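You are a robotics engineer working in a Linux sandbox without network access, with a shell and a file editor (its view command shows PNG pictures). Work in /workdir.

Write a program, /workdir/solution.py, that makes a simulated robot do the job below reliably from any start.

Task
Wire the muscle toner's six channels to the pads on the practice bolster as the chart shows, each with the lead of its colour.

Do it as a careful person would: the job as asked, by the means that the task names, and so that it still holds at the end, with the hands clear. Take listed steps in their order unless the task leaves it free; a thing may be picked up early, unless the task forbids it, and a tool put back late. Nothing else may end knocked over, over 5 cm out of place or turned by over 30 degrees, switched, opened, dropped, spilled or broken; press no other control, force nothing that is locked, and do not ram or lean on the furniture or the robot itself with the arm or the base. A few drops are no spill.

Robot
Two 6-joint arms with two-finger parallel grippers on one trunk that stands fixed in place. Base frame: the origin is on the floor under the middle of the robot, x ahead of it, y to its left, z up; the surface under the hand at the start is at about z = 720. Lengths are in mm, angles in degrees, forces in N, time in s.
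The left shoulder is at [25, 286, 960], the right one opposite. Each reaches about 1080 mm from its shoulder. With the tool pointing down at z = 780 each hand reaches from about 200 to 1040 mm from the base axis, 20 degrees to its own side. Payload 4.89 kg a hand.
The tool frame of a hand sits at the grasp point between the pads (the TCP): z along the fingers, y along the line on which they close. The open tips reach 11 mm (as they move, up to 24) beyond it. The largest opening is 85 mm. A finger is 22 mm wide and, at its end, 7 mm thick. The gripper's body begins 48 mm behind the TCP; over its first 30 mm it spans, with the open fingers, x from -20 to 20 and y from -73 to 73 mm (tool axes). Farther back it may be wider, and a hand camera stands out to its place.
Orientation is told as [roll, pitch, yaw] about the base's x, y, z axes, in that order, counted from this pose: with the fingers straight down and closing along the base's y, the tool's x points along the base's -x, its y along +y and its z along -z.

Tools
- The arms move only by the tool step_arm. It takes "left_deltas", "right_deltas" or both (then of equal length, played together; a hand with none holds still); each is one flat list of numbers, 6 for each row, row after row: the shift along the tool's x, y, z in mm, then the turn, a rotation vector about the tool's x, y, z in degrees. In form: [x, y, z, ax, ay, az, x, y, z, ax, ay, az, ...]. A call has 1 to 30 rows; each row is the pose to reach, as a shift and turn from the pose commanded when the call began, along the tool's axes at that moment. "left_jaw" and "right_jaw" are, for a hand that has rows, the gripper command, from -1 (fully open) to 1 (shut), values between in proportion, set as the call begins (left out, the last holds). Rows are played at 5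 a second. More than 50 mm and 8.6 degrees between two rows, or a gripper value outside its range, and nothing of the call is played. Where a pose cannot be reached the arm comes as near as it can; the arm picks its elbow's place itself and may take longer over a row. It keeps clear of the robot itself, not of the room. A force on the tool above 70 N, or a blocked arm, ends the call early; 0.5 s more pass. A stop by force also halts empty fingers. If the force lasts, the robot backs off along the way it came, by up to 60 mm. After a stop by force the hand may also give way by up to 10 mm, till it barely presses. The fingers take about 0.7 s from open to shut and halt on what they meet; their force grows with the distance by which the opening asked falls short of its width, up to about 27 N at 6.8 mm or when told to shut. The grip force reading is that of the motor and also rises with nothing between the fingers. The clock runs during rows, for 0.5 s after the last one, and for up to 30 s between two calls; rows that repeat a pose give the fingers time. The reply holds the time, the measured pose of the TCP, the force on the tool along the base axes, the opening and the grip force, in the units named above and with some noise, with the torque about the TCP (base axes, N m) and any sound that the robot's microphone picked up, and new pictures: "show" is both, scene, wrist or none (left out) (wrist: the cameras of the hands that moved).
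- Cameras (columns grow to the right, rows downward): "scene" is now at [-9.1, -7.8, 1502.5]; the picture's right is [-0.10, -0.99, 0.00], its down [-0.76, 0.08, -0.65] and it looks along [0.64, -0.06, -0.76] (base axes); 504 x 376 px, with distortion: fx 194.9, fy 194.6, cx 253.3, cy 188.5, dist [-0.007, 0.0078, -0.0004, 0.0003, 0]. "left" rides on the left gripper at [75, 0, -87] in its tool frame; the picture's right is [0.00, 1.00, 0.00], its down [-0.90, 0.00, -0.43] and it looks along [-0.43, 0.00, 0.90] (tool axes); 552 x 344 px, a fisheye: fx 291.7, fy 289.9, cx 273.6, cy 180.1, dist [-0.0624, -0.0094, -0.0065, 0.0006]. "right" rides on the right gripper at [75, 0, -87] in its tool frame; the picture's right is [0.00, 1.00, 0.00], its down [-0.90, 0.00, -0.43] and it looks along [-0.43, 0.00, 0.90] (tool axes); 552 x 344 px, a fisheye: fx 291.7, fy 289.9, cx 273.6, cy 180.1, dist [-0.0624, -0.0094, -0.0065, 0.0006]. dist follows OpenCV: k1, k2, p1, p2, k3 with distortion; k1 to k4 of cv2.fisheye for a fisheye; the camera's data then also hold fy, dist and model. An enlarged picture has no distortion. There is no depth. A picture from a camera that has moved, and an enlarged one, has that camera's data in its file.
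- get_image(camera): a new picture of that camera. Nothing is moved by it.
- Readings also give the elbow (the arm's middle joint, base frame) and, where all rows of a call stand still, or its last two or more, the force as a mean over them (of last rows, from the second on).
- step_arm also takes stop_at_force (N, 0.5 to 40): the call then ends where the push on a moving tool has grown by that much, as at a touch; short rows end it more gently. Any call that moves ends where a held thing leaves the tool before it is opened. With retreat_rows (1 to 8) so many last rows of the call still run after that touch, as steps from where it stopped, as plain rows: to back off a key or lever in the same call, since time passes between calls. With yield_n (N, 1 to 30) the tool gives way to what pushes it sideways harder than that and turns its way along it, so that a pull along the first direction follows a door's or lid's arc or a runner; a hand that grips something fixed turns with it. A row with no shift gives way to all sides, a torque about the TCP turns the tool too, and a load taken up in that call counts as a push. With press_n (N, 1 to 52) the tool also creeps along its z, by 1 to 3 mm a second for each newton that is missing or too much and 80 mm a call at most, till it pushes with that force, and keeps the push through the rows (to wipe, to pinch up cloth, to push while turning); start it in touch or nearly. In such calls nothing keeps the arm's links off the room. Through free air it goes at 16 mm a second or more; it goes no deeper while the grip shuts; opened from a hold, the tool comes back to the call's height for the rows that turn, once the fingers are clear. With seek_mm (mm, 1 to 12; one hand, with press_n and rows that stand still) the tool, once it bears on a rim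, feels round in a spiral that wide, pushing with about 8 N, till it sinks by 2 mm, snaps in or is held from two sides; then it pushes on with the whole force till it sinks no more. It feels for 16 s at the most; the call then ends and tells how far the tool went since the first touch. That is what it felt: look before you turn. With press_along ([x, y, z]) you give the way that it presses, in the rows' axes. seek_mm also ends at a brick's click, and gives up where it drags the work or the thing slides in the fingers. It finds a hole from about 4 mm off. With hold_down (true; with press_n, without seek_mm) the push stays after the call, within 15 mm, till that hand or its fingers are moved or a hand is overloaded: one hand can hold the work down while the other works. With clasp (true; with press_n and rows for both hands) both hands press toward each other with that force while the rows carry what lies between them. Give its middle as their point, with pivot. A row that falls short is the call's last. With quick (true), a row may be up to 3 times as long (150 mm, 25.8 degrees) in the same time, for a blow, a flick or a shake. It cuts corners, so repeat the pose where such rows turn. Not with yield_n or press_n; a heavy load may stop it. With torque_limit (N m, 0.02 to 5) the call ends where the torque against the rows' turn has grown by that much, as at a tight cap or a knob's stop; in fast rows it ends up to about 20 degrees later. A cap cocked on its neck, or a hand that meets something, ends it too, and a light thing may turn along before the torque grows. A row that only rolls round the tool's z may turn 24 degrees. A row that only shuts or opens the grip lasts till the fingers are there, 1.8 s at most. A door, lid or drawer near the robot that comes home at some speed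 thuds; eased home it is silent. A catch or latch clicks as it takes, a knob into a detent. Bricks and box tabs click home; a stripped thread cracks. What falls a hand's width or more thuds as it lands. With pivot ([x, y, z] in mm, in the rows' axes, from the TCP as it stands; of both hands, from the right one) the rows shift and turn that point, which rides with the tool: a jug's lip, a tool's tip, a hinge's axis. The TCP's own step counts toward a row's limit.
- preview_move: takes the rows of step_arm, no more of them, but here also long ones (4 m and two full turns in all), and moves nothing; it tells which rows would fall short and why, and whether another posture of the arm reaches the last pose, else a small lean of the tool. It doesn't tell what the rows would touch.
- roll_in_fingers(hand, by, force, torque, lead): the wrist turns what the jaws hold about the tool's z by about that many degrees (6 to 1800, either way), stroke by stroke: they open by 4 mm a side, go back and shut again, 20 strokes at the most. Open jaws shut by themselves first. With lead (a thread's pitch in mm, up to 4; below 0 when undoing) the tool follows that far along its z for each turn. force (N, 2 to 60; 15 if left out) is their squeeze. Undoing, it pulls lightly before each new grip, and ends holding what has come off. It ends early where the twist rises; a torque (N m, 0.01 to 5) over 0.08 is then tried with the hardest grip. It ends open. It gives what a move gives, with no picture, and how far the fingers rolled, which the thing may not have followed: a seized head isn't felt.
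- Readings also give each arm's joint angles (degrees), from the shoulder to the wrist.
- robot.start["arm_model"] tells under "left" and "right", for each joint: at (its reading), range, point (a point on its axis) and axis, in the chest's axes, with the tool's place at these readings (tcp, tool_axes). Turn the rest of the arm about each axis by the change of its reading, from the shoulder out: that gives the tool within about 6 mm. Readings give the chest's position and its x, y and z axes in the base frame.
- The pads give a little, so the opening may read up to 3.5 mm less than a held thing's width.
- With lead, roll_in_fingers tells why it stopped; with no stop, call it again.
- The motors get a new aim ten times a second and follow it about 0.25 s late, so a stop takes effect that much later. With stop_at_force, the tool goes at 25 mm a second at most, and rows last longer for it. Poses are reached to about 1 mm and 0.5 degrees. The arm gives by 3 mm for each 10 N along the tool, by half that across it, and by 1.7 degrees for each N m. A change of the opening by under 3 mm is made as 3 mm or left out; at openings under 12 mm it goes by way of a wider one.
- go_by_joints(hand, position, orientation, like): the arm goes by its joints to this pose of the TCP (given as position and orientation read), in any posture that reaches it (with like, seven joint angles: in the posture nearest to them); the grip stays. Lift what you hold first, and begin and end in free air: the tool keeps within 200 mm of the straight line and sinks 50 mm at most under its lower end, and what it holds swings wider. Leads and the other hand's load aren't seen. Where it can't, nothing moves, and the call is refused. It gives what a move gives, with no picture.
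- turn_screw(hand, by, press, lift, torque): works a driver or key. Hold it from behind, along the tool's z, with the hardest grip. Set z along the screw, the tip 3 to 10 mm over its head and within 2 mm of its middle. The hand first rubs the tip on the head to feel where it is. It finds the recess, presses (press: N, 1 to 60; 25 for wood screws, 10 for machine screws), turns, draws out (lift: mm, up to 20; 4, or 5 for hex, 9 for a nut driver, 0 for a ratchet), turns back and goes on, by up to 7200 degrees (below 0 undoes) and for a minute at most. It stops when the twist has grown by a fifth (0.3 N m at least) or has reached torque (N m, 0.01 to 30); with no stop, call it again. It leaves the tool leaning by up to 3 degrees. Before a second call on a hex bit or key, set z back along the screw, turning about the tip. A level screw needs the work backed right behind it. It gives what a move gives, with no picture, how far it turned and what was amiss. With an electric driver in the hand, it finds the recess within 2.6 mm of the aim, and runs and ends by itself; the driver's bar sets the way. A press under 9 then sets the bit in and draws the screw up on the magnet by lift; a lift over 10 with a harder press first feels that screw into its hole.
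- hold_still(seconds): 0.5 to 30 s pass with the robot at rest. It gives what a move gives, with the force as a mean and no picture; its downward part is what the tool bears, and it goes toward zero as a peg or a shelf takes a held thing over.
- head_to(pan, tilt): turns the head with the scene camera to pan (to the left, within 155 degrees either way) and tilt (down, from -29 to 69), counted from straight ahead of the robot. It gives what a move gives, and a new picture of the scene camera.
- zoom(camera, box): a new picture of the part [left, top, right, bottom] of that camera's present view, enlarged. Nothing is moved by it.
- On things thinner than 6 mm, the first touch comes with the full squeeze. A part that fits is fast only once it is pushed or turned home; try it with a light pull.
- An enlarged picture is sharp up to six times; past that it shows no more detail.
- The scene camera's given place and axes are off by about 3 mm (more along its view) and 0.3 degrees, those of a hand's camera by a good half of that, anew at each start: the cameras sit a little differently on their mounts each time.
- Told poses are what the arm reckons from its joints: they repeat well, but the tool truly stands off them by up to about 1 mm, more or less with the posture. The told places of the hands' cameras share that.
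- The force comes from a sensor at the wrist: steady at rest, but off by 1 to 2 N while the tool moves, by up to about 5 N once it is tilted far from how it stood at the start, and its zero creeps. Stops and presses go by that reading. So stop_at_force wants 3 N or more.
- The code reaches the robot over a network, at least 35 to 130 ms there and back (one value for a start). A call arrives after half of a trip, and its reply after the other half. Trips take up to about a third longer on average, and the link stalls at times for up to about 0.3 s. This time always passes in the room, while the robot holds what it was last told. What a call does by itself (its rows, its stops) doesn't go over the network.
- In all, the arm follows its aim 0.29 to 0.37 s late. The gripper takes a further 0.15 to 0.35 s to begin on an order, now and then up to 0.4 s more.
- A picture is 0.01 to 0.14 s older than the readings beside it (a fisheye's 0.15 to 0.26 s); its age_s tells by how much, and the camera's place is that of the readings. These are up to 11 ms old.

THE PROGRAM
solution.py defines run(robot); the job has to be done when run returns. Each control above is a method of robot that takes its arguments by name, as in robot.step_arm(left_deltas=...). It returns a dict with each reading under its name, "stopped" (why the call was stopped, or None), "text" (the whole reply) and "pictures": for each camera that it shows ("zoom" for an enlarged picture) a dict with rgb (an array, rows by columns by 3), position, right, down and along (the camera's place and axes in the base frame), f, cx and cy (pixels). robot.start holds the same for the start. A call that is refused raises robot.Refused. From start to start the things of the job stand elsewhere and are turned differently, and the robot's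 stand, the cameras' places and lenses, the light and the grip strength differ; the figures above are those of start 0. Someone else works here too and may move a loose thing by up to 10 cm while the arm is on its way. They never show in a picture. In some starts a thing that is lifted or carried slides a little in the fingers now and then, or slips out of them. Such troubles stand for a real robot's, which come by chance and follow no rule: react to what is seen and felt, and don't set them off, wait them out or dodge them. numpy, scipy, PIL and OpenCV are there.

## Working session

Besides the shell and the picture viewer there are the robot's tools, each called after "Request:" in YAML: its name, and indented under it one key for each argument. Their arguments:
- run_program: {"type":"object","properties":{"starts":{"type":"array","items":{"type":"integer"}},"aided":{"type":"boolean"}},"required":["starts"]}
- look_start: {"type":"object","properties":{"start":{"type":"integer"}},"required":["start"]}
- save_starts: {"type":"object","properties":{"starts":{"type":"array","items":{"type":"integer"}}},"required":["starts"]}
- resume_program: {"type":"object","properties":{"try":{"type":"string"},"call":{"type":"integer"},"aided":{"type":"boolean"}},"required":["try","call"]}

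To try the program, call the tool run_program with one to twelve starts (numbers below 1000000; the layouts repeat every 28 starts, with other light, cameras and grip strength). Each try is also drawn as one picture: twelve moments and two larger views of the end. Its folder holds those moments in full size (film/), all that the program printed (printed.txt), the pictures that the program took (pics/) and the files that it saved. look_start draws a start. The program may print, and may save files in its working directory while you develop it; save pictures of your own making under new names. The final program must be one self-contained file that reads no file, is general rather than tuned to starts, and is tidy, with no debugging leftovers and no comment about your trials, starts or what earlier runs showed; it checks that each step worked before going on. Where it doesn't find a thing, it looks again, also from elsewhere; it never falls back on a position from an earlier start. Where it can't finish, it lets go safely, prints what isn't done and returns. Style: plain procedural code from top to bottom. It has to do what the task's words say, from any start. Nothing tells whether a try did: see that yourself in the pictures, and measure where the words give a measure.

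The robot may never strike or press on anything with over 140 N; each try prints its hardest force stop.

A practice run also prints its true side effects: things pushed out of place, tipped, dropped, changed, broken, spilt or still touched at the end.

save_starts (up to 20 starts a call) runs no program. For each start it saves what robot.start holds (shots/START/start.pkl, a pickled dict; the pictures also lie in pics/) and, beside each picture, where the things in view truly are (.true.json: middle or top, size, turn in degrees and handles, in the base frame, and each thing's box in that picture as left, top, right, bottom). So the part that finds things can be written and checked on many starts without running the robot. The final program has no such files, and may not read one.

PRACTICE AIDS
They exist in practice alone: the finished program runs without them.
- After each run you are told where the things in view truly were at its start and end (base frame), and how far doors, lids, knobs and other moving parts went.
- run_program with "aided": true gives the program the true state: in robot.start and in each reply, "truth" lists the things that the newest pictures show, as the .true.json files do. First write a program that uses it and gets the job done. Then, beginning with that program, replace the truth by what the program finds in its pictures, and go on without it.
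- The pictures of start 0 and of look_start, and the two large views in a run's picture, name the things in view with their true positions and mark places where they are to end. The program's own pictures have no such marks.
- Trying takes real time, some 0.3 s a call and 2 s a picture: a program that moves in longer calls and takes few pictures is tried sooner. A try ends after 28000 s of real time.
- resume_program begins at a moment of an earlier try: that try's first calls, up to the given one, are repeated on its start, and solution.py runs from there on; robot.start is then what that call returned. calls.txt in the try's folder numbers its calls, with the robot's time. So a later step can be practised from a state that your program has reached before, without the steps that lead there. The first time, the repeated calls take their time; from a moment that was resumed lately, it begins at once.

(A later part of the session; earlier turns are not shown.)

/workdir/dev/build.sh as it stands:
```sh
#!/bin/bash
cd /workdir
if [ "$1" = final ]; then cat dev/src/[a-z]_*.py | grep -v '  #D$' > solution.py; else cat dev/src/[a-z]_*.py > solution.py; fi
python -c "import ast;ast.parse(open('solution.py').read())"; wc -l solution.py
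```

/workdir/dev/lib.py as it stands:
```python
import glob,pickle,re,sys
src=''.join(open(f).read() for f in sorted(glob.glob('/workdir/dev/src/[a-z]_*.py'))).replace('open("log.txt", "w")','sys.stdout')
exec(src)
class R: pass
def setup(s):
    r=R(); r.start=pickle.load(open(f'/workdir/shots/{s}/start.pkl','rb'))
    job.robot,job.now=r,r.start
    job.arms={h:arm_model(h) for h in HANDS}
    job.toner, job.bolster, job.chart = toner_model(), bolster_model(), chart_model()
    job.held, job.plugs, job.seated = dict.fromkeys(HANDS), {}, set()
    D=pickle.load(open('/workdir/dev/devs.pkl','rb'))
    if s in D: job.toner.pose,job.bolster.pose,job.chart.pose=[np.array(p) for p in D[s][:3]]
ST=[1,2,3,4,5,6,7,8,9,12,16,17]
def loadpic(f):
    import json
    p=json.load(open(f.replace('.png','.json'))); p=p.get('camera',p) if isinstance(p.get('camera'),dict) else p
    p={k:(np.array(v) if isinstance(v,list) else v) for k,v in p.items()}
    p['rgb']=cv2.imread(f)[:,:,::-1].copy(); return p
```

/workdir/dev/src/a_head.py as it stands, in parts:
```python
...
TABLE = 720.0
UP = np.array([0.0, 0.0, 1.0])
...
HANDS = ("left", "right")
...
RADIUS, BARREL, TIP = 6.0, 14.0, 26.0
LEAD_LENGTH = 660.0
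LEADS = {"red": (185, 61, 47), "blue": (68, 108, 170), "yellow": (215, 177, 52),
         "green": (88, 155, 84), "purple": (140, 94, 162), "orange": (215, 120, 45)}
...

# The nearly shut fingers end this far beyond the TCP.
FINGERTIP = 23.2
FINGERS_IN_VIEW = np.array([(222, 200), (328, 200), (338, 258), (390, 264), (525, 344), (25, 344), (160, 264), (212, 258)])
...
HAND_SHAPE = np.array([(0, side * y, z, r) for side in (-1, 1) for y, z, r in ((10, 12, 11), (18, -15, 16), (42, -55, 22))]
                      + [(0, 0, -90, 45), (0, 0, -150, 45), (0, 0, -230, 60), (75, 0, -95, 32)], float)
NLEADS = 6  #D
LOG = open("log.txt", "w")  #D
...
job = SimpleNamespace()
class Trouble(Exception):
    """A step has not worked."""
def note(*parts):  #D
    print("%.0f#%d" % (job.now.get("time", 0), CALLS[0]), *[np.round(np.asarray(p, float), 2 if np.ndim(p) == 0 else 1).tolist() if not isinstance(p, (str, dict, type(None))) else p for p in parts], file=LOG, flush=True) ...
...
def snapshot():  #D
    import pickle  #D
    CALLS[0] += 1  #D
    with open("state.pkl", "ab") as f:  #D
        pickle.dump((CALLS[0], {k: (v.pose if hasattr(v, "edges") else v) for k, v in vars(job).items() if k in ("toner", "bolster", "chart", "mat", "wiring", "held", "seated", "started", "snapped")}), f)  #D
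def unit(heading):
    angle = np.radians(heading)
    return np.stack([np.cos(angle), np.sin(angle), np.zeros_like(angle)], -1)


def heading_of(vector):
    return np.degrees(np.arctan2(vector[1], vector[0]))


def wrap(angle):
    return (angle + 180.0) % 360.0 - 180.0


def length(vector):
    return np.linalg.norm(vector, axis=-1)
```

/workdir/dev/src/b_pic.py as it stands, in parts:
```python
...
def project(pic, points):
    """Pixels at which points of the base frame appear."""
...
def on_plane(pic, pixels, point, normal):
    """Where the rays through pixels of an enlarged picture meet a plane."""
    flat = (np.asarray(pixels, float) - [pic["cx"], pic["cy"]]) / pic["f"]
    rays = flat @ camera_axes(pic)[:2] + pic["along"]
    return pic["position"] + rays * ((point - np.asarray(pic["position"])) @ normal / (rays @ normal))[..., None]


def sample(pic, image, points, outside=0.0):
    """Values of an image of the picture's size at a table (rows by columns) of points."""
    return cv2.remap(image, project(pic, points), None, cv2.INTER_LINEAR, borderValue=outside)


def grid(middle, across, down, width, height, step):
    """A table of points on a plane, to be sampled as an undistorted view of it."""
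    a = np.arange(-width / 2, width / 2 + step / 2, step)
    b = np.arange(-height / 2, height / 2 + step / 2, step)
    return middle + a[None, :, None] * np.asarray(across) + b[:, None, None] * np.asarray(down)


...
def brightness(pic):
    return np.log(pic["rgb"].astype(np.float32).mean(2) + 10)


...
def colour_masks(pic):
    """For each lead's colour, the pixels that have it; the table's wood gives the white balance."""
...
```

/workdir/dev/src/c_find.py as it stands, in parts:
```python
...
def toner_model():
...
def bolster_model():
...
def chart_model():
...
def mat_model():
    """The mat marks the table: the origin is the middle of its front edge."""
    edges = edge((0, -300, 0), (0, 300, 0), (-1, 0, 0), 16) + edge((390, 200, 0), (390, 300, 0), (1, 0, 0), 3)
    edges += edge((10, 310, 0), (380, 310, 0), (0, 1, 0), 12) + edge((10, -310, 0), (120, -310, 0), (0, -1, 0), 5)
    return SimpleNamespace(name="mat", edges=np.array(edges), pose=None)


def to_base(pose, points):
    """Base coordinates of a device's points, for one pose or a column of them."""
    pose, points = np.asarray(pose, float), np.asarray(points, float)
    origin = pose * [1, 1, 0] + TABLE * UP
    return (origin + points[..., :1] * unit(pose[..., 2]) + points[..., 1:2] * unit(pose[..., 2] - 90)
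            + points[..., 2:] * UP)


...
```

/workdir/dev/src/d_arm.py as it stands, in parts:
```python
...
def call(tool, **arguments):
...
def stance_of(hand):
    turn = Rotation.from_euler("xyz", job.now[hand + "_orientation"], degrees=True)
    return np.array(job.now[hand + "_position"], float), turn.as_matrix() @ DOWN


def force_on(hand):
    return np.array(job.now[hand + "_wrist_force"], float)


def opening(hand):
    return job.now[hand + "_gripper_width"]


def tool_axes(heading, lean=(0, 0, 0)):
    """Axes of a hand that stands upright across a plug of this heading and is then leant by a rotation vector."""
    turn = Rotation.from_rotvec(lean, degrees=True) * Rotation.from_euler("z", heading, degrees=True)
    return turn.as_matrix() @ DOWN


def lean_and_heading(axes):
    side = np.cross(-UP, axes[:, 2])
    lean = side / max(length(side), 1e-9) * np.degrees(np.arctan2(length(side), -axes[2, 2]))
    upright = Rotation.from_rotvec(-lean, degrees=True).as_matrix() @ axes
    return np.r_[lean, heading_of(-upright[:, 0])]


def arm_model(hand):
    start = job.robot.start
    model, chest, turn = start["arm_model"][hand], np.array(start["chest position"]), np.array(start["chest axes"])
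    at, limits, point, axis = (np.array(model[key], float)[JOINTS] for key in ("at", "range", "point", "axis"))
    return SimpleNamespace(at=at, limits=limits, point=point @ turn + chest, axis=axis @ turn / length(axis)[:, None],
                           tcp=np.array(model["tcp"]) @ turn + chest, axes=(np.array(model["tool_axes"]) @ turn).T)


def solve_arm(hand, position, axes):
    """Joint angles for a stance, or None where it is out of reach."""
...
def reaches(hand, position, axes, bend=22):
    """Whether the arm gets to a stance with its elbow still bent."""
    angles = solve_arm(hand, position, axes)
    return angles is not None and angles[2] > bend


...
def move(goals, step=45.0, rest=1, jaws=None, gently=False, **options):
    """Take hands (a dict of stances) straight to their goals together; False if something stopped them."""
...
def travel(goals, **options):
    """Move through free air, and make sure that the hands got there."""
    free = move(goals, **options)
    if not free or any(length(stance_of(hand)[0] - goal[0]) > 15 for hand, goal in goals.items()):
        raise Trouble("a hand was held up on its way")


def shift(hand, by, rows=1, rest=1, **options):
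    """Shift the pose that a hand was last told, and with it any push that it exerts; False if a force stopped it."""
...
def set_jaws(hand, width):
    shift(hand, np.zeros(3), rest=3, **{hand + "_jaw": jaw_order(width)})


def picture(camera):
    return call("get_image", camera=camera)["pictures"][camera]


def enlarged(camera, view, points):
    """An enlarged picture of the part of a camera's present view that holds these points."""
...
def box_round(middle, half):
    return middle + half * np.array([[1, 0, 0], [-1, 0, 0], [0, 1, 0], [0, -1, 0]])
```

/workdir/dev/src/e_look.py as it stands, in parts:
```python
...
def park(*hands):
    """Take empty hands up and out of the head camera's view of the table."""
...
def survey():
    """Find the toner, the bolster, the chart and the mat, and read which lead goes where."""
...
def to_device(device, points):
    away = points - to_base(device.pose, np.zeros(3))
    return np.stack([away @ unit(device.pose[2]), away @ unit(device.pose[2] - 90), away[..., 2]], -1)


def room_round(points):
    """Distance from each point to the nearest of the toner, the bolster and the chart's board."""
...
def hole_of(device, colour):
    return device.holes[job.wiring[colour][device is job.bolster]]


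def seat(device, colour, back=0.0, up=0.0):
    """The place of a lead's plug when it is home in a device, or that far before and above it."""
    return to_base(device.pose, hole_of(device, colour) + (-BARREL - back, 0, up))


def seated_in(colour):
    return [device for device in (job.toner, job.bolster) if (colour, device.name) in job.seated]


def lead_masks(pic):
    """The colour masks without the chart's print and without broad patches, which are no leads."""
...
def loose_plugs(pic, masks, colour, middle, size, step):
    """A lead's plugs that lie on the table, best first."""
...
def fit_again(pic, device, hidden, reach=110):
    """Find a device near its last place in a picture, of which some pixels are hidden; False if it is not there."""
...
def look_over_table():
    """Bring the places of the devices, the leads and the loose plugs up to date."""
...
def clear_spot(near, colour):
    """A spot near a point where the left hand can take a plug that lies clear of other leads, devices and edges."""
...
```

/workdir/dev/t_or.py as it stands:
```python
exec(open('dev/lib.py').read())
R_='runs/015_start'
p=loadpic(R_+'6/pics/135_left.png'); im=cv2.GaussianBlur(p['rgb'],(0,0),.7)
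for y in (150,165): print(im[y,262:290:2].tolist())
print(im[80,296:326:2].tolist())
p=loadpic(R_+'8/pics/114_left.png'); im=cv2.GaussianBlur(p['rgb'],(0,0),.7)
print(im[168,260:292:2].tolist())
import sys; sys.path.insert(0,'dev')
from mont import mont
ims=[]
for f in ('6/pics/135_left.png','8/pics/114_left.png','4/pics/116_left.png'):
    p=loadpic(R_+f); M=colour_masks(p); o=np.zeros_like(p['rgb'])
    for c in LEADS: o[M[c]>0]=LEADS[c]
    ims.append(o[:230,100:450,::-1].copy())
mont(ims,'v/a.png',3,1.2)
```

```bash
cd /workdir; cat > dev/src/f_pick.py <<'E'
# ---------------------------------------------------------------- picking up and carrying plugs

def grasp_stance(plug, along=-5.0):
    """The stance in which the fingertips stand on the table on either side of a plug's barrel."""
    return plug.place + along * unit(plug.heading) + (FINGERTIP - RADIUS) * UP, tool_axes(plug.heading)


def hand_room(position, axes):
    return (room_round(position + HAND_SHAPE[:, :3] @ axes.T) - HAND_SHAPE[:, 3]).min()


def can_take(hand, plug):
    position, axes = grasp_stance(plug)
    return reaches(hand, position, axes, 15) and reaches(hand, position + 70 * UP, axes, 10) and hand_room(position, axes) > 0


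def clutter(pic, masks, plug, along=-5.0):
    """The share of the table under the two fingers that is taken up by cords."""
    leads = sum(masks.values())
    middle = plug.place + along * unit(plug.heading) - 3 * UP
    prints = [grid(middle + side * 13 * unit(plug.heading + 90), unit(plug.heading), unit(plug.heading + 90), 24, 7, 1.0)
              for side in (-1, 1)]
    return sample(pic, leads, np.vstack(prints)).mean()


def look_closely(hand, plug):
    """Bring the hand over a plug and find it again with the hand's camera; also tells where along it to grip."""
    for _ in range(4):
        over, axes = grasp_stance(plug, 15)
        over = over + 65 * UP
        if length((stance_of(hand)[0] - over)[:2]) > 80 and reaches(hand, over + 50 * UP, axes, 5):
            travel({hand: (over + 50 * UP, axes)}, rest=0, jaws={hand: 24})
        travel({hand: (over, axes)}, rest=2, jaws={hand: 24})
        pic = picture(hand)
        masks = lead_masks(pic)
        plugs = loose_plugs(pic, masks, plug.colour, plug.place, 300, 0.7)
        note("close", plug.colour, *[np.r_[p.place[:2], p.heading, p.score * 10] for p in plugs])  #D
        if not plugs:
            break
        seen = max(plugs, key=lambda other: other.score - length(other.place - plug.place) / 120)
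        if length(seen.place - plug.place) < 35 and abs(wrap(seen.heading - plug.heading)) < 30:
            note("clutter", [100 * clutter(pic, masks, seen, along) for along in (-11, -8, -5, -2, 1)])  #D
            return seen, min((-5, -2, -8, 1, -11), key=lambda along: clutter(pic, masks, seen, along) + abs(along + 5) / 400)
        plug = seen
        if not can_take(hand, plug):
            break
    raise Trouble(f"the {plug.colour} plug is not where it was")


def pick(hand, plug):
    """Take a plug by its barrel, as deep between the fingers as the table allows; False if the grip is shallow."""
    plug, along = look_closely(hand, plug)
    low, axes = grasp_stance(plug, along)
    travel({hand: (low + 20 * UP, axes)}, step=25)
    if move({hand: (low + 5.5 * UP, axes)}, step=5, rest=0, stop_at_force=4):
        set_jaws(hand, 16)
        shift(hand, -12 * UP, rows=4, rest=0, stop_at_force=3.5)
    raised = stance_of(hand)[0][2] - low[2]
    shift(hand, 1.5 * UP, rest=0)
    set_jaws(hand, 0)
    position, axes = stance_of(hand)
    lying = plug.place + (raised if abs(raised) < 2 else 0) * UP
    offset = axes.T @ (lying - position) * (1, 0, 1)
    note("PICK", hand, plug.colour, "along", along, "raised", raised, "width", opening(hand), "offset", offset)  #D
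    if opening(hand) < 10.5:
        set_jaws(hand, 22)
        raise Trouble(f"the {plug.colour} plug did not come between the fingers")
    job.held[hand] = SimpleNamespace(colour=plug.colour, heading=plug.heading, offset=offset)
    firm = raised < 2.5 and opening(hand) < 13.2
    carry(hand, (position + 30 * UP, axes), step=15, rest=0)
    return firm


def carry(hand, stance, step=35.0, **options):
    """Move a hand that holds a plug, and make sure that it still holds it."""
    free = move({hand: stance}, step=step, **options)
    if not free:
        call("hold_still", seconds=1)
    check_grip(hand)
    if not free or length(stance_of(hand)[0] - stance[0]) > 15:
        raise Trouble(f"the {hand} hand was held up on its way")


def check_grip(hand):
    if opening(hand) < 9:
        colour, job.held[hand] = job.held[hand].colour, None
        raise Trouble(f"the {colour} plug has slipped out of the fingers")


def plug_place(hand):
    position, axes = stance_of(hand)
    return position + axes @ job.held[hand].offset


def holding(hand, place, heading, toward=None):
    """The stance that puts the held plug at a place, the fingers leant toward a heading as far as the reach demands."""
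    if toward is None:
        toward = heading_of(place - job.arms[hand].point[0])
    for lean in range(0, 81, 5):
        axes = tool_axes(heading, lean * unit(toward - 90))
        if reaches(hand, place - axes @ job.held[hand].offset, axes):
            return place - axes @ job.held[hand].offset, axes
    raise Trouble(f"the {hand} hand cannot reach a place")


def put_down(hand, spot):
    """Lay the held plug on the table at a spot and leave it there."""
    heading = lean_and_heading(stance_of(hand)[1])[3]
    height = 45 + 90 * (room_round(np.linspace(plug_place(hand), spot + 45 * UP, 30)).min() < 60)
    carry(hand, holding(hand, spot + height * UP, heading), rest=0)
    carry(hand, holding(hand, spot + 22 * UP, heading))
    shift(hand, -20 * UP, rows=4, rest=0, stop_at_force=3.5)
    let_go(hand)


def let_go(hand):
    position, axes = stance_of(hand)
    set_jaws(hand, 24)
    job.held[hand] = None
    move({hand: (position - 85 * axes[:, 2], axes)}, step=25, rest=0)


def lay_out(colour):
    """Draw the held lead up clear of the others, and lay it down along the front of the devices, toward the toner."""
    heading, here = job.toner.pose[2], plug_place("left") * (1, 1, 0) + TABLE * UP
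    socket = seat(job.toner, colour, 90)
    far = to_device(job.bolster, socket + 0.88 * LEAD_LENGTH * unit(heading - 90))[1]
    spot = clear_spot(to_base(job.bolster.pose, (-110, min(far, 330), 0)), colour)
    note("lay", colour, "spot", to_device(job.bolster, spot))  #D
    carry("left", holding("left", here + 0.5 * LEAD_LENGTH * UP, job.held["left"].heading), step=30, rest=0)
    carry("left", holding("left", here + (LEAD_LENGTH + 20) * UP, heading), step=30, rest=0)
    picture("scene")  #D
    carry("left", holding("left", spot + (LEAD_LENGTH + 20) * UP, heading), gently=True)
    picture("scene")  #D
    carry("left", holding("left", spot + (LEAD_LENGTH - 70) * UP, heading), step=25, rest=0)
    carry("left", holding("left", socket + 100 * UP, heading, heading + 90), rest=0)


E
cat > dev/src/g_plug.py <<'E'
# ---------------------------------------------------------------- holding the devices

def pressing(point, turn):
    """The stance in which the right hand, leant far over, has the lower edge of its fingertips on a point."""
    toward = heading_of(point - job.arms["right"].point[0]) + turn
    axes = tool_axes(toward + 180, 60 * unit(toward - 90))
    return point - axes @ (-11, 0, FINGERTIP), axes


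def holding_down(device, along):
    """Where the right hand holds a device, as near to a hole as the left hand allows; None if it is out of reach."""
    if device is job.bolster:
        spots = [((35, min(along + 138, 115), 68), 35)]
    else:
        spots = [((65, u, 92), turn) for u in np.linspace(min(along + 150, 126), 126, 8) for turn in (20, 8)]
    for spot, turn in spots:
        position, axes = pressing(to_base(device.pose, spot), turn)
        if reaches("right", position, axes, 16) and reaches("right", position + 20 * UP, axes, 10):
            return position, axes
    return None


def hold_down(stance):
    """Press the right fingers on a device's top, so that it does not slide."""
    position, axes = stance
    travel({"right": (position + 50 * UP - 110 * axes[:, 2], axes)}, jaws={"right": 10}, rest=0)
    travel({"right": (position + 15 * UP, axes)}, step=25)
    if shift("right", -28 * UP, rows=6, rest=0, stop_at_force=5):
        raise Trouble("the fingers did not meet the device's top")
    note("touch", stance_of("right")[0] - position)  #D
    shift("right", np.zeros(3), rest=9, press_n=HOLDING_FORCE, press_along=(-UP @ axes).tolist(), hold_down=True)


def lift_off():
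    position, axes = stance_of("right")
    move({"right": (position + 30 * UP - 5 * axes[:, 2], axes)}, step=10, rest=0)
    move({"right": (position + 60 * UP - 110 * axes[:, 2], axes)}, rest=0)


# ---------------------------------------------------------------- plugging in

def refit(device):
    """Find a device again from the left hand, which hovers before it; returns the picture."""
    pic = picture("left")
    hidden = cv2.dilate(sum(colour_masks(pic).values()), None, iterations=2)
    cv2.fillPoly(hidden, [FINGERS_IN_VIEW], 1)
    if not fit_again(pic, device, hidden):
        raise Trouble(f"the {device.name} is not where it was")
    return pic


def before(device, back, up=0.0):
    """The stance in which the left hand holds its plug that far before and above its seat."""
    return holding("left", seat(device, job.held["left"].colour, back, up), device.pose[2], device.pose[2] + 90)


def slot_view(device):
    """An enlarged picture of the held plug's front and what lies before it, seen between the fingers."""
    middle = plug_place("left") + 21 * unit(device.pose[2])
    return enlarged("left", picture("left"), box_round(middle, 26))


def measure_grip(pic):
    """Correct the record of where the plug sits in the fingers by the front edge of its barrel."""
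    grip, axes = job.held["left"], stance_of("left")[1]
    points = grid(plug_place("left") + axes @ (-10, 0, -RADIUS), axes[:, 1], -axes[:, 0], 24, 40, 0.1)
    mask = sample(pic, colour_masks(pic)[grip.colour], points)
    rows = np.flatnonzero((mask > 0.5).sum(1) > 30)
    if len(rows) < 30:
        raise Trouble(f"the {grip.colour} plug is not seen in the fingers")
    front = rows.max() / 10 - 10 + 0.3
    columns = np.flatnonzero(mask[max(0, rows.max() - 110):max(1, rows.max() - 60)].mean(0) > 0.5)
    aside = (columns.min() + columns.max()) / 20 - 12 if len(columns) else 0.0
    grip.offset = grip.offset + (BARREL - front, aside, 0)
    note("grip", "front", front - BARREL, "aside", aside, "wide", len(columns) / 10, "offset", grip.offset)  #D


def find_hole(pic, device, hole):
    """Where the dark hole lies that is expected at a point of a device's front."""
    points = grid(hole, unit(device.pose[2] - 90), UP, 22, 22, 0.2)
    face = cv2.GaussianBlur(sample(pic, brightness(pic), points), (0, 0), 3)
    spokes = [(int(round(18 * np.sin(t))), int(round(18 * np.cos(t)))) for t in np.radians(np.arange(0, 360, 45))]
    core = cv2.GaussianBlur(face, (0, 0), 4)
    contrast = np.sort([np.roll(face, spoke, (0, 1)) for spoke in spokes], 0)[1] - core
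    contrast = contrast[18:-18, 18:-18]
    row, column = np.unravel_index(contrast.argmax(), contrast.shape)
    note("hole", (column + 18) * 0.2 - 11, (row + 18) * 0.2 - 11, "contrast", contrast.max())  #D
    if contrast.max() < 0.15:
        return hole
    return on_plane(pic, project(pic, points[row + 18, column + 18]), hole, UP)


def steer(place):
    """Shift the held plug to a place, to within half a millimetre."""
    for _ in range(3):
        error = place - plug_place("left")
        if length(error) < 0.5:
            return
        shift("left", error, rows=int(length(error) / 15) + 1)


def start_plug(device):
    """Bring the pin before its hole and feel it in until it meets the catch; returns the hole's place."""
    colour, inward = job.held["left"].colour, unit(device.pose[2])
    carry("left", before(device, 22), step=20, rest=2)
    pic = slot_view(device)
    measure_grip(pic)
    hole = find_hole(pic, device, to_base(device.pose, hole_of(device, colour)))
    job.snapped = False
    for width, up in ((3, 0), (5, 2), (5, -2)):
        steer(hole - (TIP + 3) * inward + up * UP)
        shift("left", np.zeros(3), press_n=10, seek_mm=width, press_along=(inward @ stance_of("left")[1]).tolist())
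        check_grip("left")
        tip = plug_place("left") + TIP * inward - hole
        note("START", colour, device.name, "depth", tip @ inward, "u", tip @ unit(device.pose[2] - 90), "z", tip[2], "snap", job.snapped)  #D
        if job.snapped or (tip @ inward > 2.5 and "sank" in (job.now["stopped"] or "")):
            return hole
        shift("left", -8 * inward)
    raise Trouble(f"the {colour} plug does not go into the {device.name}")


def push_home(device, hole):
    """Push a started plug on until it snaps in; False if the device or the grip gives way first."""
    inward = unit(device.pose[2])
    push = 0.0
    while not job.snapped and push < PUSHING_FORCE and (hole - stance_of("left")[0]) @ inward > 12:
        shift("left", 2.5 * inward)
        push = -force_on("left") @ inward
        note("   push", push, "gap", (hole - stance_of("left")[0]) @ inward, "right", force_on("right") @ inward, force_on("right")[2], stance_of("right")[0] @ inward)  #D
    note("HOME", device.name, hole_of(device, job.held["left"].colour)[1], job.snapped, "push", push)  #D
    shift("left", -push / 3 * inward)
    return job.snapped


def plug_in(device):
    """Plug the lead that the left hand holds into a device, while the right hand holds the device down."""
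    colour = job.held["left"].colour
    for _ in range(3):
        carry("left", before(device, 35, 80), rest=2)
        pose = device.pose
        refit(device)
        if length(device.pose - pose) < 25:
            break
    stance = holding_down(device, hole_of(device, colour)[1])
    if stance:
        hold_down(stance)
    if not push_home(device, start_plug(device)):
        raise Trouble(f"the {colour} plug did not snap into the {device.name}")
    job.seated.add((colour, device.name))
    let_go("left")
    if stance:
        lift_off()


E
cat > dev/src/h_run.py <<'E'
# ---------------------------------------------------------------- the job

def pieces(plug):
    """Into how many pieces the cords that lie across a lead cut its picture."""
    points = grid(plug.place - 150 * unit(plug.heading) - 4 * UP, unit(plug.heading), unit(plug.heading + 90), 440, 260, 1.0)
    lead = cv2.dilate((sample(job.view, job.masks[plug.colour], points) > 0.4).astype(np.uint8), np.ones((2, 2)))
    return (cv2.connectedComponentsWithStats(lead)[2][1:, 4] > 60).sum()


def next_plug():
    """The plug to take next: the free end of a lead that is half wired, else one that lies clear and on top."""
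    def cost(plug):
        return (30 * clutter(job.view, job.masks, plug) + min(pieces(plug), 5) + 3 * (not can_take("left", plug))
                + to_device(job.mat, plug.place)[0] / 100 - 4 * plug.score
                + 4 * job.failures[plug.colour] - 20 * len(seated_in(plug.colour)))

    plugs = [plug for plug in job.plugs if any(can_take(hand, plug) for hand in HANDS)]
    for p in job.plugs:  #D
        note("  plug", p.colour, to_device(job.bolster, p.place)[:2].round(), p.heading, "score", p.score, "clutter", clutter(job.view, job.masks, p), "pieces", pieces(p), "take", [can_take(h, p) for h in HANDS], "cost", cost(p))  #D
    return min(plugs, key=cost, default=None)


def connect(plug):
    """Plug in one end of a lead, the toner's first. A plug that is hard to take is only moved to a better place."""
    hand = "left" if can_take("left", plug) else "right"
    if not pick(hand, plug) or hand == "right":
        put_down(hand, clear_spot(plug.place + 100 * unit(plug.heading), plug.colour))
    elif job.toner in seated_in(plug.colour):
        carry("left", holding("left", plug_place("left") + 100 * UP + 20 * unit(job.toner.pose[2] + 90), plug.heading), rest=0)
        carry("left", before(job.bolster, 70, 90), rest=0)
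        plug_in(job.bolster)
    else:
        lay_out(plug.colour)
        plug_in(job.toner)


def back_out():
    """After a step has failed, lay down what is held and take the hands off the devices."""
    if job.held["left"] and room_round(plug_place("left")) < 50:
        position, axes = stance_of("left")
        move({"left": (position + 40 * axes[:, 0], axes)}, step=10, rest=0)
    if not job.held["right"] and stance_of("right")[1][2, 2] > -0.7:
        lift_off()
    for hand in HANDS:
        if job.held[hand]:
            try:
                put_down(hand, clear_spot(plug_place(hand), job.held[hand].colour))
            except Trouble:
                let_go(hand)


def begin(robot):
    job.robot, job.now = robot, robot.start
    job.arms = {hand: arm_model(hand) for hand in HANDS}
    job.toner, job.bolster, job.chart, job.mat = toner_model(), bolster_model(), chart_model(), mat_model()
    job.held, job.failures = dict.fromkeys(HANDS), dict.fromkeys(LEADS, 0)
    job.wiring, job.seated, job.snapped = None, set(), False


def run(robot):
    begin(robot)
    park(*HANDS)
    survey()
    for _ in range(2 * NLEADS + 8):
        look_over_table()
        plug = next_plug()
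        if plug is None or len(job.seated) >= 2 * NLEADS:
            break
        try:
            connect(plug)
        except Trouble as trouble:
            note("TROUBLE", plug.colour, str(trouble))  #D
            print(trouble)
            picture("scene")  #D
            job.failures[plug.colour] += 1
            back_out()
        park(*HANDS)
    print(len(job.seated), "seated")
E
python - <<'E'
p='/workdir/dev/src/a_head.py'; s=open(p).read()
s=s.replace('''# The nearly shut fingers''','''HOLDING_FORCE, PUSHING_FORCE = 45.0, 38.0

# The nearly shut fingers''')
s=s.replace("NLEADS = 6","NLEADS = 2")
s=s.replace("(v.pose if hasattr(v, \"edges\") else v)","(v.pose if hasattr(v, \"edges\") else v)")
open(p,'w').write(s)
p='/workdir/dev/src/e_look.py'; s=open(p).read()
s=s.replace('''def seated_in(colour):
    return [device for device in (job.toner, job.bolster) if (colour, device.name) in job.seated]''','''def seated_in(colour):
    return [device for device in (job.toner, job.bolster) if (colour, device.name) in job.seated]''')
open(p,'w').write(s)
p='/workdir/dev/src/h_run.py'; s=open(p).read()
s=s.replace('elif job.toner in seated_in(plug.colour):','elif (plug.colour, "toner") in job.seated:')
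open(p,'w').write(s)
p='/workdir/dev/lib.py'; s=open(p).read()
s=s.replace('''    job.robot,job.now=r,r.start
    job.arms={h:arm_model(h) for h in HANDS}
    job.toner, job.bolster, job.chart = toner_model(), bolster_model(), chart_model()
    job.held, job.plugs, job.seated = dict.fromkeys(HANDS), {}, set()
''','''    begin(r)
''')
open(p,'w').write(s)
E
dev/build.sh; python dev/t_or.py | tail -1 | cut -c1-80; python - <<'E'
exec(open('/workdir/dev/lib.py').read())
for s in (1,3,5,12):
    setup(s); job.held['left']=SimpleNamespace(offset=np.array([-5,0,19.5]),colour='red')
    h=job.toner.pose[2]
    for P in ([600,-200],[640,-280],[480,-280],[400,-100],[560,100]):
        out=[]
        for z,hd in ((330,135),(680,h)):
            try:
                p,ax=holding('left',np.r_[P,720+z],hd); out.append((round(length(lean_and_heading(ax)[:3])),solve_arm('left',p,ax).round().tolist()))
            except Trouble: out.append(None)
        print(s,P,out)
    print([holding_down(job.toner,u) is not None and to_device(job.toner,holding_down(job.toner,u)[0]).round().tolist() for u in (-107,0,107)])
E
```

```text
1047 solution.py
[[173, 98, 74], [156, 102, 75], [177, 109, 64], [229, 123, 49], [252, 137, 48], 
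1 [600, -200] [(0, [40.0, 52.0, 25.0, 77.0, 90.0, 175.0]), (40, [37.0, 33.0, 23.0, 95.0, 82.0, -1.0])]
1 [640, -280] [(20, [41.0, 51.0, 34.0, 105.0, 87.0, 176.0]), (55, [39.0, 40.0, 23.0, 118.0, 81.0, 3.0])]
1 [480, -280] [(0, [50.0, 50.0, 28.0, 78.0, 90.0, -175.0]), (40, [47.0, 32.0, 25.0, 97.0, 82.0, 9.0])]
1 [400, -100] [(0, [44.0, 17.0, 81.0, 98.0, 90.0, 179.0]), (15, [43.0, 21.0, 26.0, 61.0, 86.0, 2.0])]
1 [560, 100] [(0, [20.0, 13.0, 86.0, 99.0, 90.0, 155.0]), (15, [18.0, 15.0, 34.0, 64.0, 86.0, -23.0])]
[[64.0, 81.0, 113.0], [67.0, 140.0, 113.0], [67.0, 140.0, 113.0]]
3 [600, -200] [(0, [40.0, 52.0, 25.0, 77.0, 90.0, 175.0]), (40, [37.0, 33.0, 23.0, 95.0, 82.0, -7.0])]
3 [640, -280] [(20, [41.0, 51.0, 34.0, 105.0, 87.0, 177.0]), (55, [39.0, 40.0, 23.0, 118.0, 81.0, -3.0])]
3 [480, -280] [(0, [50.0, 50.0, 28.0, 78.0, 90.0, -175.0]), (40, [47.0, 32.0, 25.0, 97.0, 82.0, 3.0])]
3 [400, -100] [(0, [44.0, 17.0, 81.0, 98.0, 90.0, 179.0]), (15, [43.0, 21.0, 26.0, 61.0, 86.0, -3.0])]
3 [560, 100] [(0, [20.0, 13.0, 86.0, 99.0, 90.0, 155.0]), (15, [18.0, 15.0, 34.0, 64.0, 86.0, -28.0])]
[[67.0, 57.0, 113.0], [67.0, 140.0, 113.0], [67.0, 140.0, 113.0]]
5 [600, -200] [(0, [40.0, 52.0, 25.0, 77.0, 90.0, 175.0]), (40, [37.0, 33.0, 23.0, 95.0, 82.0, -11.0])]
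5 [640, -280] [(20, [41.0, 51.0, 34.0, 105.0, 87.0, 177.0]), (55, [39.0, 40.0, 23.0, 118.0, 81.0, -7.0])]
5 [480, -280] [(0, [50.0, 50.0, 28.0, 78.0, 90.0, -175.0]), (40, [47.0, 32.0, 25.0, 97.0, 82.0, -1.0])]
5 [400, -100] [(0, [44.0, 17.0, 81.0, 98.0, 90.0, 179.0]), (15, [43.0, 21.0, 26.0, 61.0, 86.0, -8.0])]
5 [560, 100] [(0, [20.0, 13.0, 86.0, 99.0, 90.0, 155.0]), (15, [18.0, 15.0, 34.0, 64.0, 86.0, -33.0])]
[[67.0, 117.0, 113.0], [70.0, 140.0, 113.0], [70.0, 140.0, 113.0]]
12 [600, -200] [(0, [40.0, 52.0, 25.0, 77.0, 90.0, 175.0]), (40, [37.0, 33.0, 23.0, 95.0, 82.0, -6.0])]
12 [640, -280] [(20, [41.0, 51.0, 34.0, 105.0, 87.0, 177.0]), (55, [39.0, 40.0, 23.0, 118.0, 81.0, -2.0])]
12 [480, -280] [(0, [50.0, 50.0, 29.0, 79.0, 90.0, -175.0]), (40, [47.0, 32.0, 25.0, 97.0, 82.0, 4.0])]
12 [400, -100] [(0, [44.0, 17.0, 81.0, 98.0, 90.0, 179.0]), (15, [43.0, 21.0, 26.0, 61.0, 86.0, -2.0])]
12 [560, 100] [(0, [20.0, 13.0, 86.0, 99.0, 90.0, 155.0]), (15, [18.0, 15.0, 34.0, 64.0, 86.0, -27.0])]
[[65.0, 129.0, 113.0], [68.0, 140.0, 113.0], [68.0, 140.0, 113.0]]
```

Request:
run_program:
  starts: [1]

```text
start 1: the program crashed; ended at 277 s after 148 calls; force stops 0; side effects: toner is still touched; picture: runs/020_start1/film.png
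truly, at the start (base frame, mm): red toner lead middle [706.0, -300.0, 723.0]; red toner plug middle [561.0, -153.0, 726.0], turned 47.0 degrees; red toner plug middle [602.0, -216.0, 726.0], turned 40.0 degrees; blue toner lead middle [563.0, -345.0, 723.0]; blue toner plug middle [501.0, -157.0, 726.0], turned 20.0 degrees; blue toner plug middle [502.0, -221.0, 726.0], turned 20.0 degrees; yellow toner lead middle [783.0, -280.0, 722.0]; yellow toner plug middle [642.0, -138.0, 726.0], turned 46.0 degrees; yellow toner plug middle [669.0, -194.0, 726.0], turned 47.0 degrees; green toner lead middle [719.0, -449.0, 722.0]; green toner plug middle [554.0, -334.0, 726.0], turned 58.0 degrees; green toner plug middle [594.0, -384.0, 726.0], turned 58.0 degrees; purple toner lead middle [753.0, -306.0, 728.0]; purple toner plug middle [613.0, -161.0, 726.0], turned 43.0 degrees; purple toner plug middle [646.0, -215.0, 726.0], turned 44.0 degrees; orange toner lead middle [807.0, -384.0, 727.0]
truly, at the end (base frame, mm): red toner lead middle [857.0, 498.0, 561.0]; red toner plug middle [986.0, 399.0, 756.0], turned 49.0 degrees; blue toner lead middle [563.0, -345.0, 723.0]; blue toner plug middle [501.0, -158.0, 726.0], turned 20.0 degrees; blue toner plug middle [502.0, -221.0, 726.0], turned 20.0 degrees; yellow toner lead middle [807.0, 449.0, 558.0]; yellow toner plug middle [928.0, 336.0, 756.0], turned -132.0 degrees; purple toner lead middle [758.0, 399.0, 562.0]; purple toner plug middle [871.0, 272.0, 756.0], turned -132.0 degrees; orange toner lead middle [703.0, -116.0, 724.0]; orange toner plug middle [583.0, -206.0, 726.0], turned -47.0 degrees; muscle toner middle [980.0, 262.0, 767.0], turned -132.0 degrees; purple face towel middle [1220.0,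 372.0, 743.0], its own corners [[1224.0, 478.0, 728.0], [1109.0, 372.0, 739.0], [1215.0, 277.0, 753.0], [1271.0, 400.0, 763.0]], 29% lying open; white towel dish middle [1220.0, 372.0, 740.0], turned -135.0 degrees; practice bolster middle [722.0, 65.0, 754.0], turned -135.0 degrees; lead chart middle [963.0, -104.0, 853.0], turned -125.0 degrees
the left hand cannot reach a place
Traceback (most recent call last):
  File "solution.py", line 1046, in run
    park(*HANDS)
    ~~~~^^^^^^^^
  File "solution.py", line 518, in park
    travel({hand: (position - 100 * axes[:, 2], axes) for hand, (position, axes) in low.items()}, rest=0)
    ~~~~~~^^^^^^^^^^^^^^^^^^^^^^^^^^^^^^^^^^^^^^^^^^^^^^^^^^^^^^^^^^^^^^^^^^^^^^^^^^^^^^^^^^^^^^^^^^^^^^^
  File "solution.py", line 476, in travel
    free = move(goals, **options)
  File "solution.py", line 454, in move
    courses = {hand: course(hand, *goal) for hand, goal in goals.items()}
                     ~~~~~~^^^^^^^^^^^^^
  File "solution.py", line 442, in course
    axes, turn = wrist_turn(hand, position, axes)
                 ~~~~~~~~~~^^^^^^^^^^^^^^^^^^^^^^
  File "solution.py", line 429, in wrist_turn
    raise Trouble(f"the {hand} hand cannot reach a place")
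<run_path>.Trouble: the left hand cannot reach a place
```

```bash
cd /workdir; ls runs/020_start1 runs/020_start1/pics | tr '\n' ' '; head -95 runs/020_start1/log.txt | cut -c1-230
```

```text
runs/020_start1: calls.txt film film.png log.txt pics printed.txt solution.py state.pkl view_012.pkl view_056.pkl view_102.pkl  runs/020_start1/pics: 000_left.json 000_left.png 000_right.json 000_right.png 000_scene.json 000_scene.png 002_scene.json 002_scene.png 003_zoom.json 003_zoom.png 004_zoom.json 004_zoom.png 005_zoom.json 005_zoom.png 007_zoom.json 007_zoom.png 008_scene.json 008_scene.png 009_zoom.json 009_zoom.png 010_zoom.json 010_zoom.png 011_zoom.json 011_zoom.png 012_zoom.json 012_zoom.png 013_zoom.json 013_zoom.png 017_left.json 017_left.png 030_scene.json 030_scene.png 032_scene.json 032_scene.png 037_left.json 037_left.png 045_left.json 045_left.png 046_zoom.json 046_zoom.png 063_scene.json 063_scene.png 064_zoom.json 064_zoom.png 065_zoom.json 065_zoom.png 066_zoom.json 066_zoom.png 067_zoom.json 067_zoom.png 068_zoom.json 068_zoom.png 072_left.json 072_left.png 084_scene.json 084_scene.png 086_scene.json 086_scene.png 091_left.json 091_left.png 099_left.json 099_left.png 100_zoom.json 100_zoom.png 117_scene.json 117_scene.png 118_zoom.json 118_zoom.png 119_zoom.json 119_zoom.png 120_zoom.json 120_zoom.png 121_zoom.json 121_zoom.png 122_zoom.json 122_zoom.png 126_left.json 126_left.png 137_scene.json 137_scene.png 139_scene.json 139_scene.png 143_left.json 143_left.png 150_left.json 150_left.png 151_zoom.json 151_zoom.png 171_scene.json 171_scene.png 5#1   move left [430.0, 440.0, 980.0] off [0.2, -0.1, 0.1] [-0.0, -0.0, -45.0] F [0.0, -0.3, 0.2] w 85.3 j7 -69.7 
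5#1   move right [400.0, -560.0, 980.0] off [-0.6, -0.4, 0.2] [-0.0, 0.0, -160.0] F [0.3, 0.6, 0.0] w 85.3 j7 116.2 
6#4 locate toner [930.6, 315.4, -41.0] [929.9, 314.8, -40.9] 0.7
6#5 locate bolster [701.6, 94.7, -45.2] [700.4, 93.4, -45.1] 0.78
6#6 locate chart [898.2, -49.7, -34.4] [897.3, -49.7, -34.2] 0.74
6#6 likeness [9.9, 9.4, 9.6, 9.8, 9.2, 10.0] [10.0, 10.0, 10.0, 10.0, 10.0, 10.0]
6#6 mat [692.0, 292.6, -44.8] 0.35 {'red': (np.int64(0), np.int64(2)), 'blue': (np.int64(1), np.int64(0)), 'yellow': (np.int64(2), np.int64(4)), 'green': (np.int64(3), np.int64(1)), 'purple': (np.int64(4), np.int64(5)), 'orange': 
6#12 fit toner [929.9, 314.8, -40.9] by [0.0, 0.0, 0.0] score 0.66
6#12 fit bolster [700.4, 93.8, -45.2] by [0.0, 0.3, -0.2] score 0.74
6#12 fit chart [897.9, -49.4, -34.5] by [0.6, 0.3, -0.3] score 0.56
6#12   plug red [83.0, 268.0] 136.0 score 0.87 clutter 0.0 pieces 5.0 take [1.0, 1.0] cost 3.79
6#12   plug red [157.0, 283.0] 132.0 score 0.85 clutter 0.06 pieces 5.0 take [1.0, 1.0] cost 6.55
6#12   plug blue [91.0, 359.0] 112.0 score 0.7 clutter 0.0 pieces 6.0 take [1.0, 1.0] cost 4.57
6#12   plug blue [46.0, 315.0] 112.0 score 0.68 clutter 0.0 pieces 6.0 take [1.0, 1.0] cost 4.18
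6#12   plug yellow [130.0, 200.0] 136.0 score 0.85 clutter 0.0 pieces 1.0 take [1.0, 1.0] cost 0.36
6#12   plug yellow [189.0, 220.0] 136.0 score 0.81 clutter 0.32 pieces 1.0 take [1.0, 1.0] cost 10.83
6#12   plug green [272.0, 405.0] 148.0 score 0.78 clutter 0.0 pieces 3.0 take [0.0, 1.0] cost 7.02
6#12   plug green [208.0, 399.0] 148.0 score 0.77 clutter 0.0 pieces 3.0 take [1.0, 1.0] cost 3.44
6#12   plug purple [127.0, 235.0] 132.0 score 0.86 clutter 0.0 pieces 2.0 take [1.0, 1.0] cost 1.26
6#12   plug purple [189.0, 250.0] 132.0 score 0.84 clutter 0.39 pieces 2.0 take [1.0, 1.0] cost 13.76
6#12   plug orange [238.0, 319.0] 144.0 score 0.85 clutter 0.0 pieces 2.0 take [0.0, 1.0] cost 5.41
6#12   plug orange [293.0, 314.0] 160.0 score 0.75 clutter 0.02 pieces 2.0 take [0.0, 1.0] cost 7.02
31#13   move left [639.0, -129.0, 858.0] off [1.6, 1.0, -2.4] [0.0, -0.0, 136.0] F [0.1, 0.1, -0.1] w 23.9 j7 169.8 
32#14   move left [639.0, -129.0, 808.0] off [-0.5, 0.2, 0.4] [-0.0, 0.0, 136.0] F [0.6, -0.3, 0.0] w 23.9 j7 169.9 
32#15 close yellow [670.8, -195.4, 136.0, 9.3] [642.8, -138.0, 136.0, 9.1]
32#15 clutter [0.0, 0.0, 0.0, 0.0, 0.0]
34#16   move left [646.0, -141.0, 763.0] off [-0.2, -0.4, -0.2] [0.0, 0.0, 136.0] F [0.2, 0.0, 0.3] w 23.9 j7 170.3 
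35#17   move left [646.0, -141.0, 749.0] off [0.6, 0.6, 0.1] [0.0, -0.0, 136.0] F [0.4, -0.4, 0.2] w 23.9 j7 170.3 
37#18   shift left [0.0, 0.0, 0.0] at [646.9, -140.9, 748.8] F [0.3, -0.4, 0.4] w 16.1 
38#19   shift left [-0.0, -0.0, -12.0] at [647.1, -141.0, 744.0] F [0.1, 0.2, 0.8] w 16.1 stopped in row 4 (left hand): the force on the tool changed by as much as was asked; the commanded pose now li
39#20   shift left [0.0, 0.0, 1.5] at [647.1, -140.8, 745.2] F [0.0, 0.2, 0.3] w 16.1 
42#21   shift left [0.0, 0.0, 0.0] at [647.0, -140.9, 745.3] F [0.1, -0.2, 0.4] w 12.0 
42#21 PICK left yellow along -5.0 raised 0.8 width 12.0 offset [-5.1, 0.0, 18.5]
43#22   move left [647.0, -141.0, 775.0] off [0.1, -0.1, -0.2] [0.0, -0.0, 136.0] F [0.2, 0.0, 0.1] w 12.0 j7 170.3 
43#22 lay yellow spot [-88.4, 247.6, 0.0]
45#23   move left [647.0, -141.0, 1069.0] off [-0.3, -0.3, 0.9] [0.0, 0.0, 136.0] F [0.2, -0.3, -0.3] w 12.0 j7 169.9 
51#24   move left [632.0, -127.0, 1411.0] off [-0.9, 0.5, -0.5] [-2.0, -40.0, -40.0] F [0.0, -0.3, 0.7] w 12.5 j7 -6.3 
54#26   move left [455.0, -11.0, 1417.0] off [0.0, 0.7, 0.7] [-2.0, -14.0, -41.0] F [0.4, -0.1, 0.6] w 12.0 j7 -7.9 
56#28   move left [459.0, -15.0, 1329.0] off [-0.4, -0.3, -0.2] [-0.0, -0.0, -41.0] F [0.3, 0.0, -0.2] w 12.0 j7 -6.6 
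61#29   move left [862.0, 402.0, 874.0] off [1.3, 0.6, 1.6] [0.0, 0.0, -41.0] F [0.1, -0.4, 0.1] w 12.0 j7 -49.3 
62#30   move left [903.0, 366.0, 854.0] off [-0.6, -0.5, -0.2] [0.0, 0.0, -41.0] F [0.0, 0.2, -0.5] w 12.0 j7 -46.3 
62#31 fit toner [919.6, 306.0, -40.9] by [-10.3, -8.8, 0.0] score 0.25
67#32   move right [824.0, 78.0, 938.0] off [-0.1, 0.2, 0.3] [0.0, 60.0, -125.0] F [-0.6, 2.9, -1.8] w 9.9 j7 157.8 
69#33   move right [878.0, 156.0, 848.0] off [0.2, -0.3, -0.3] [0.0, 60.0, -124.0] F [-0.4, 3.1, -1.5] w 9.9 j7 160.5 
71#34   shift right [-0.0, -0.0, -28.0] at [878.5, 155.6, 834.8] F [0.0, 3.1, -1.0] w 9.9 stopped in row 6 (right hand): the force on the tool changed by as much as was asked; the commanded pose now l
71#34 touch [0.5, -0.6, 1.7]
74#35   shift right [0.0, 0.0, 0.0] at [877.8, 154.9, 834.2] F [-4.1, 1.8, 44.4] w 9.9 
77#36   move left [903.0, 349.0, 774.0] off [0.9, 0.5, -1.1] [-0.0, -0.0, -41.0] F [0.5, 0.0, 0.2] w 12.0 j7 -45.3 
77#38 grip front 0.1 aside -1.75 wide 8.5 offset [-5.2, -1.8, 18.5]
77#38 hole -2.8 1.6 contrast 1.05
78#39   shift left [8.6, -2.6, 1.1] at [911.7, 346.8, 773.5] F [-0.9, 1.2, 0.6] w 12.0 
80#40   shift left [0.5, 0.2, -0.0] at [911.8, 346.7, 773.6] F [-3.6, 1.4, 2.0] w 12.0 
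81#41   shift left [0.5, 0.3, -0.1] at [911.8, 346.7, 773.6] F [-3.9, 1.3, 2.0] w 12.0 
85#42   shift left [0.0, 0.0, 0.0] at [919.0, 339.7, 774.6] F [-0.2, 1.9, 0.6] w 12.0 the left tool went since the first touch: [6.7, -7.2, 1.0] | stopped in row 2 (left hand): it sank and bears again, or is held from two sides; t
85#42 START yellow toner depth 6.75 u 0.62 z 1.04 snap 0.0
86#43   shift left [1.9, -1.6, 0.0] at [919.1, 339.8, 774.7] F [-7.4, 4.0, 3.2] w 12.0 
86#43    push 8.21 gap 24.32 right -3.9 44.1 561.92
87#44   shift left [1.9, -1.6, 0.0] at [921.2, 338.0, 774.9] F [-8.0, 4.9, 3.1] w 12.0 heard: snap
87#44    push 9.25 gap 21.55 right -3.75 44.3 561.92
87#44 HOME toner -21.5 1.0 push 9.25
88#45   shift left [-2.3, 2.0, -0.0] at [921.1, 338.0, 774.8] F [-0.5, 1.6, 1.4] w 12.0 
90#46   shift left [0.0, 0.0, 0.0] at [921.1, 338.4, 774.7] F [-0.1, 0.1, 0.1] w 23.7 
92#47   move left [921.0, 337.0, 860.0] off [-0.5, -0.3, 0.4] [1.0, 0.0, -40.0] F [0.6, -0.1, 0.1] w 23.9 j7 -43.0 
93#48   move right [875.0, 151.0, 866.0] off [1.7, 2.0, -30.1] [0.0, 60.0, -124.0] F [0.1, 3.0, -2.1] w 9.9 j7 160.4 
95#49   move right [823.0, 74.0, 944.0] off [-0.6, -0.2, 0.4] [1.0, 63.0, -124.0] F [-0.2, 3.0, -2.1] w 9.9 j7 158.4 
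100#50   move left [430.0, 440.0, 980.0] off [-1.3, 0.4, 0.2] [0.0, 0.0, -45.0] F [0.3, -0.2, 0.0] w 23.9 j7 -69.2 
100#50   move right [400.0, -560.0, 980.0] off [0.1, 0.2, -3.4] [-0.0, 0.0, -160.0] F [0.4, 0.4, 0.0] w 9.9 j7 116.1 
100#56 fit toner [929.9, 314.8, -40.9] by [10.3, 8.8, 0.0] score 0.64
100#56 fit bolster [700.4, 93.8, -45.2] by [0.0, 0.0, 0.0] score 0.74
100#56 fit chart [897.9, -49.4, -34.5] by [0.0, 0.0, 0.0] score 0.56
100#56   plug red [84.0, 268.0] 136.0 score 0.87 clutter 0.0 pieces 4.0 take [1.0, 1.0] cost 2.79
100#56   plug red [157.0, 283.0] 132.0 score 0.85 clutter 0.07 pieces 5.0 take [1.0, 1.0] cost 6.63
100#56   plug blue [46.0, 315.0] 112.0 score 0.69 clutter 0.0 pieces 6.0 take [1.0, 1.0] cost 4.14
100#56   plug blue [91.0, 359.0] 112.0 score 0.69 clutter 0.0 pieces 6.0 take [1.0, 1.0] cost 4.59
100#56   plug green [272.0, 405.0] 148.0 score 0.78 clutter 0.0 pieces 3.0 take [0.0, 1.0] cost 7.05
100#56   plug green [210.0, 399.0] 148.0 score 0.77 clutter 0.0 pieces 3.0 take [1.0, 1.0] cost 3.46
100#56   plug purple [127.0, 236.0] 132.0 score 0.87 clutter 0.0 pieces 2.0 take [1.0, 1.0] cost 1.25
100#56   plug purple [188.0, 250.0] 132.0 score 0.84 clutter 0.44 pieces 2.0 take [1.0, 1.0] cost 15.29
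100#56   plug orange [238.0, 319.0] 144.0 score 0.85 clutter 0.0 pieces 2.0 take [0.0, 1.0] cost 5.41
100#56   plug orange [294.0, 314.0] 156.0 score 0.75 clutter 0.0 pieces 2.0 take [0.0, 1.0] cost 6.52
112#57   move left [612.0, -152.0, 858.0] off [-1.0, -1.5, 0.8] [-0.0, 0.0, 132.0] F [0.1, -0.2, -0.2] w 23.9 j7 168.5 
114#58   move left [612.0, -152.0, 808.0] off [0.3, 0.7, 0.1] [0.0, 0.0, 132.0] F [0.3, -0.1, 0.6] w 23.7 j7 168.2 
114#59 close purple [647.4, -216.6, 136.0, 9.0] [614.5, -161.3, 132.0, 8.7]
114#59 clutter [0.0, 0.0, 0.0, 0.0, 0.0]
116#60   move left [618.0, -165.0, 763.0] off [-0.4, -0.2, -0.4] [0.0, 0.0, 132.0] F [0.2, -0.2, 0.3] w 23.7 j7 168.8 
117#61   move left [618.0, -165.0, 749.0] off [0.6, -0.5, 0.2] [0.0, 0.0, 132.0] F [0.4, -0.2, 0.5] w 23.7 j7 168.7 
118#62   shift left [0.0, 0.0, 0.0] at [618.4, -165.5, 748.9] F [0.2, -0.1, 0.1] w 15.6 
120#63   shift left [-0.0, -0.0, -12.0] at [618.1, -165.0, 743.9] F [0.5, 0.0, 0.6] w 15.6 stopped in row 4 (left hand): the force on the tool changed by as much as was asked; the commanded pose now li
121#64   shift left [0.0, 0.0, 1.5] at [618.0, -164.8, 744.9] F [0.1, -0.1, 0.1] w 15.6 
123#65   shift left [0.0, 0.0, 0.0] at [618.0, -164.9, 744.9] F [0.5, -0.2, 0.3] w 12.0 
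123#65 PICK left purple along -5.0 raised 0.7 width 12.0 offset [-5.1, 0.0, 18.2]
124#66   move left [618.0, -165.0, 775.0] off [0.2, -0.3, 0.5] [0.0, 0.0, 132.0] F [0.6, -0.3, -0.2] w 12.0 j7 168.7 
124#66 lay purple spot [-87.8, 329.5, 0.0]
127#67   move left [618.0, -165.0, 1068.0] off [-1.9, -0.8, -0.5] [-0.0, -0.0, 132.0] F [0.1, -0.2, -0.6] w 12.0 j7 169.0 
132#68   move left [604.0, -151.0, 1411.0] off [-0.5, 0.3, 0.6] [-5.0, -40.0, -39.0] F [-0.3, -0.5, 0.5] w 12.0 j7 -4.1 
```

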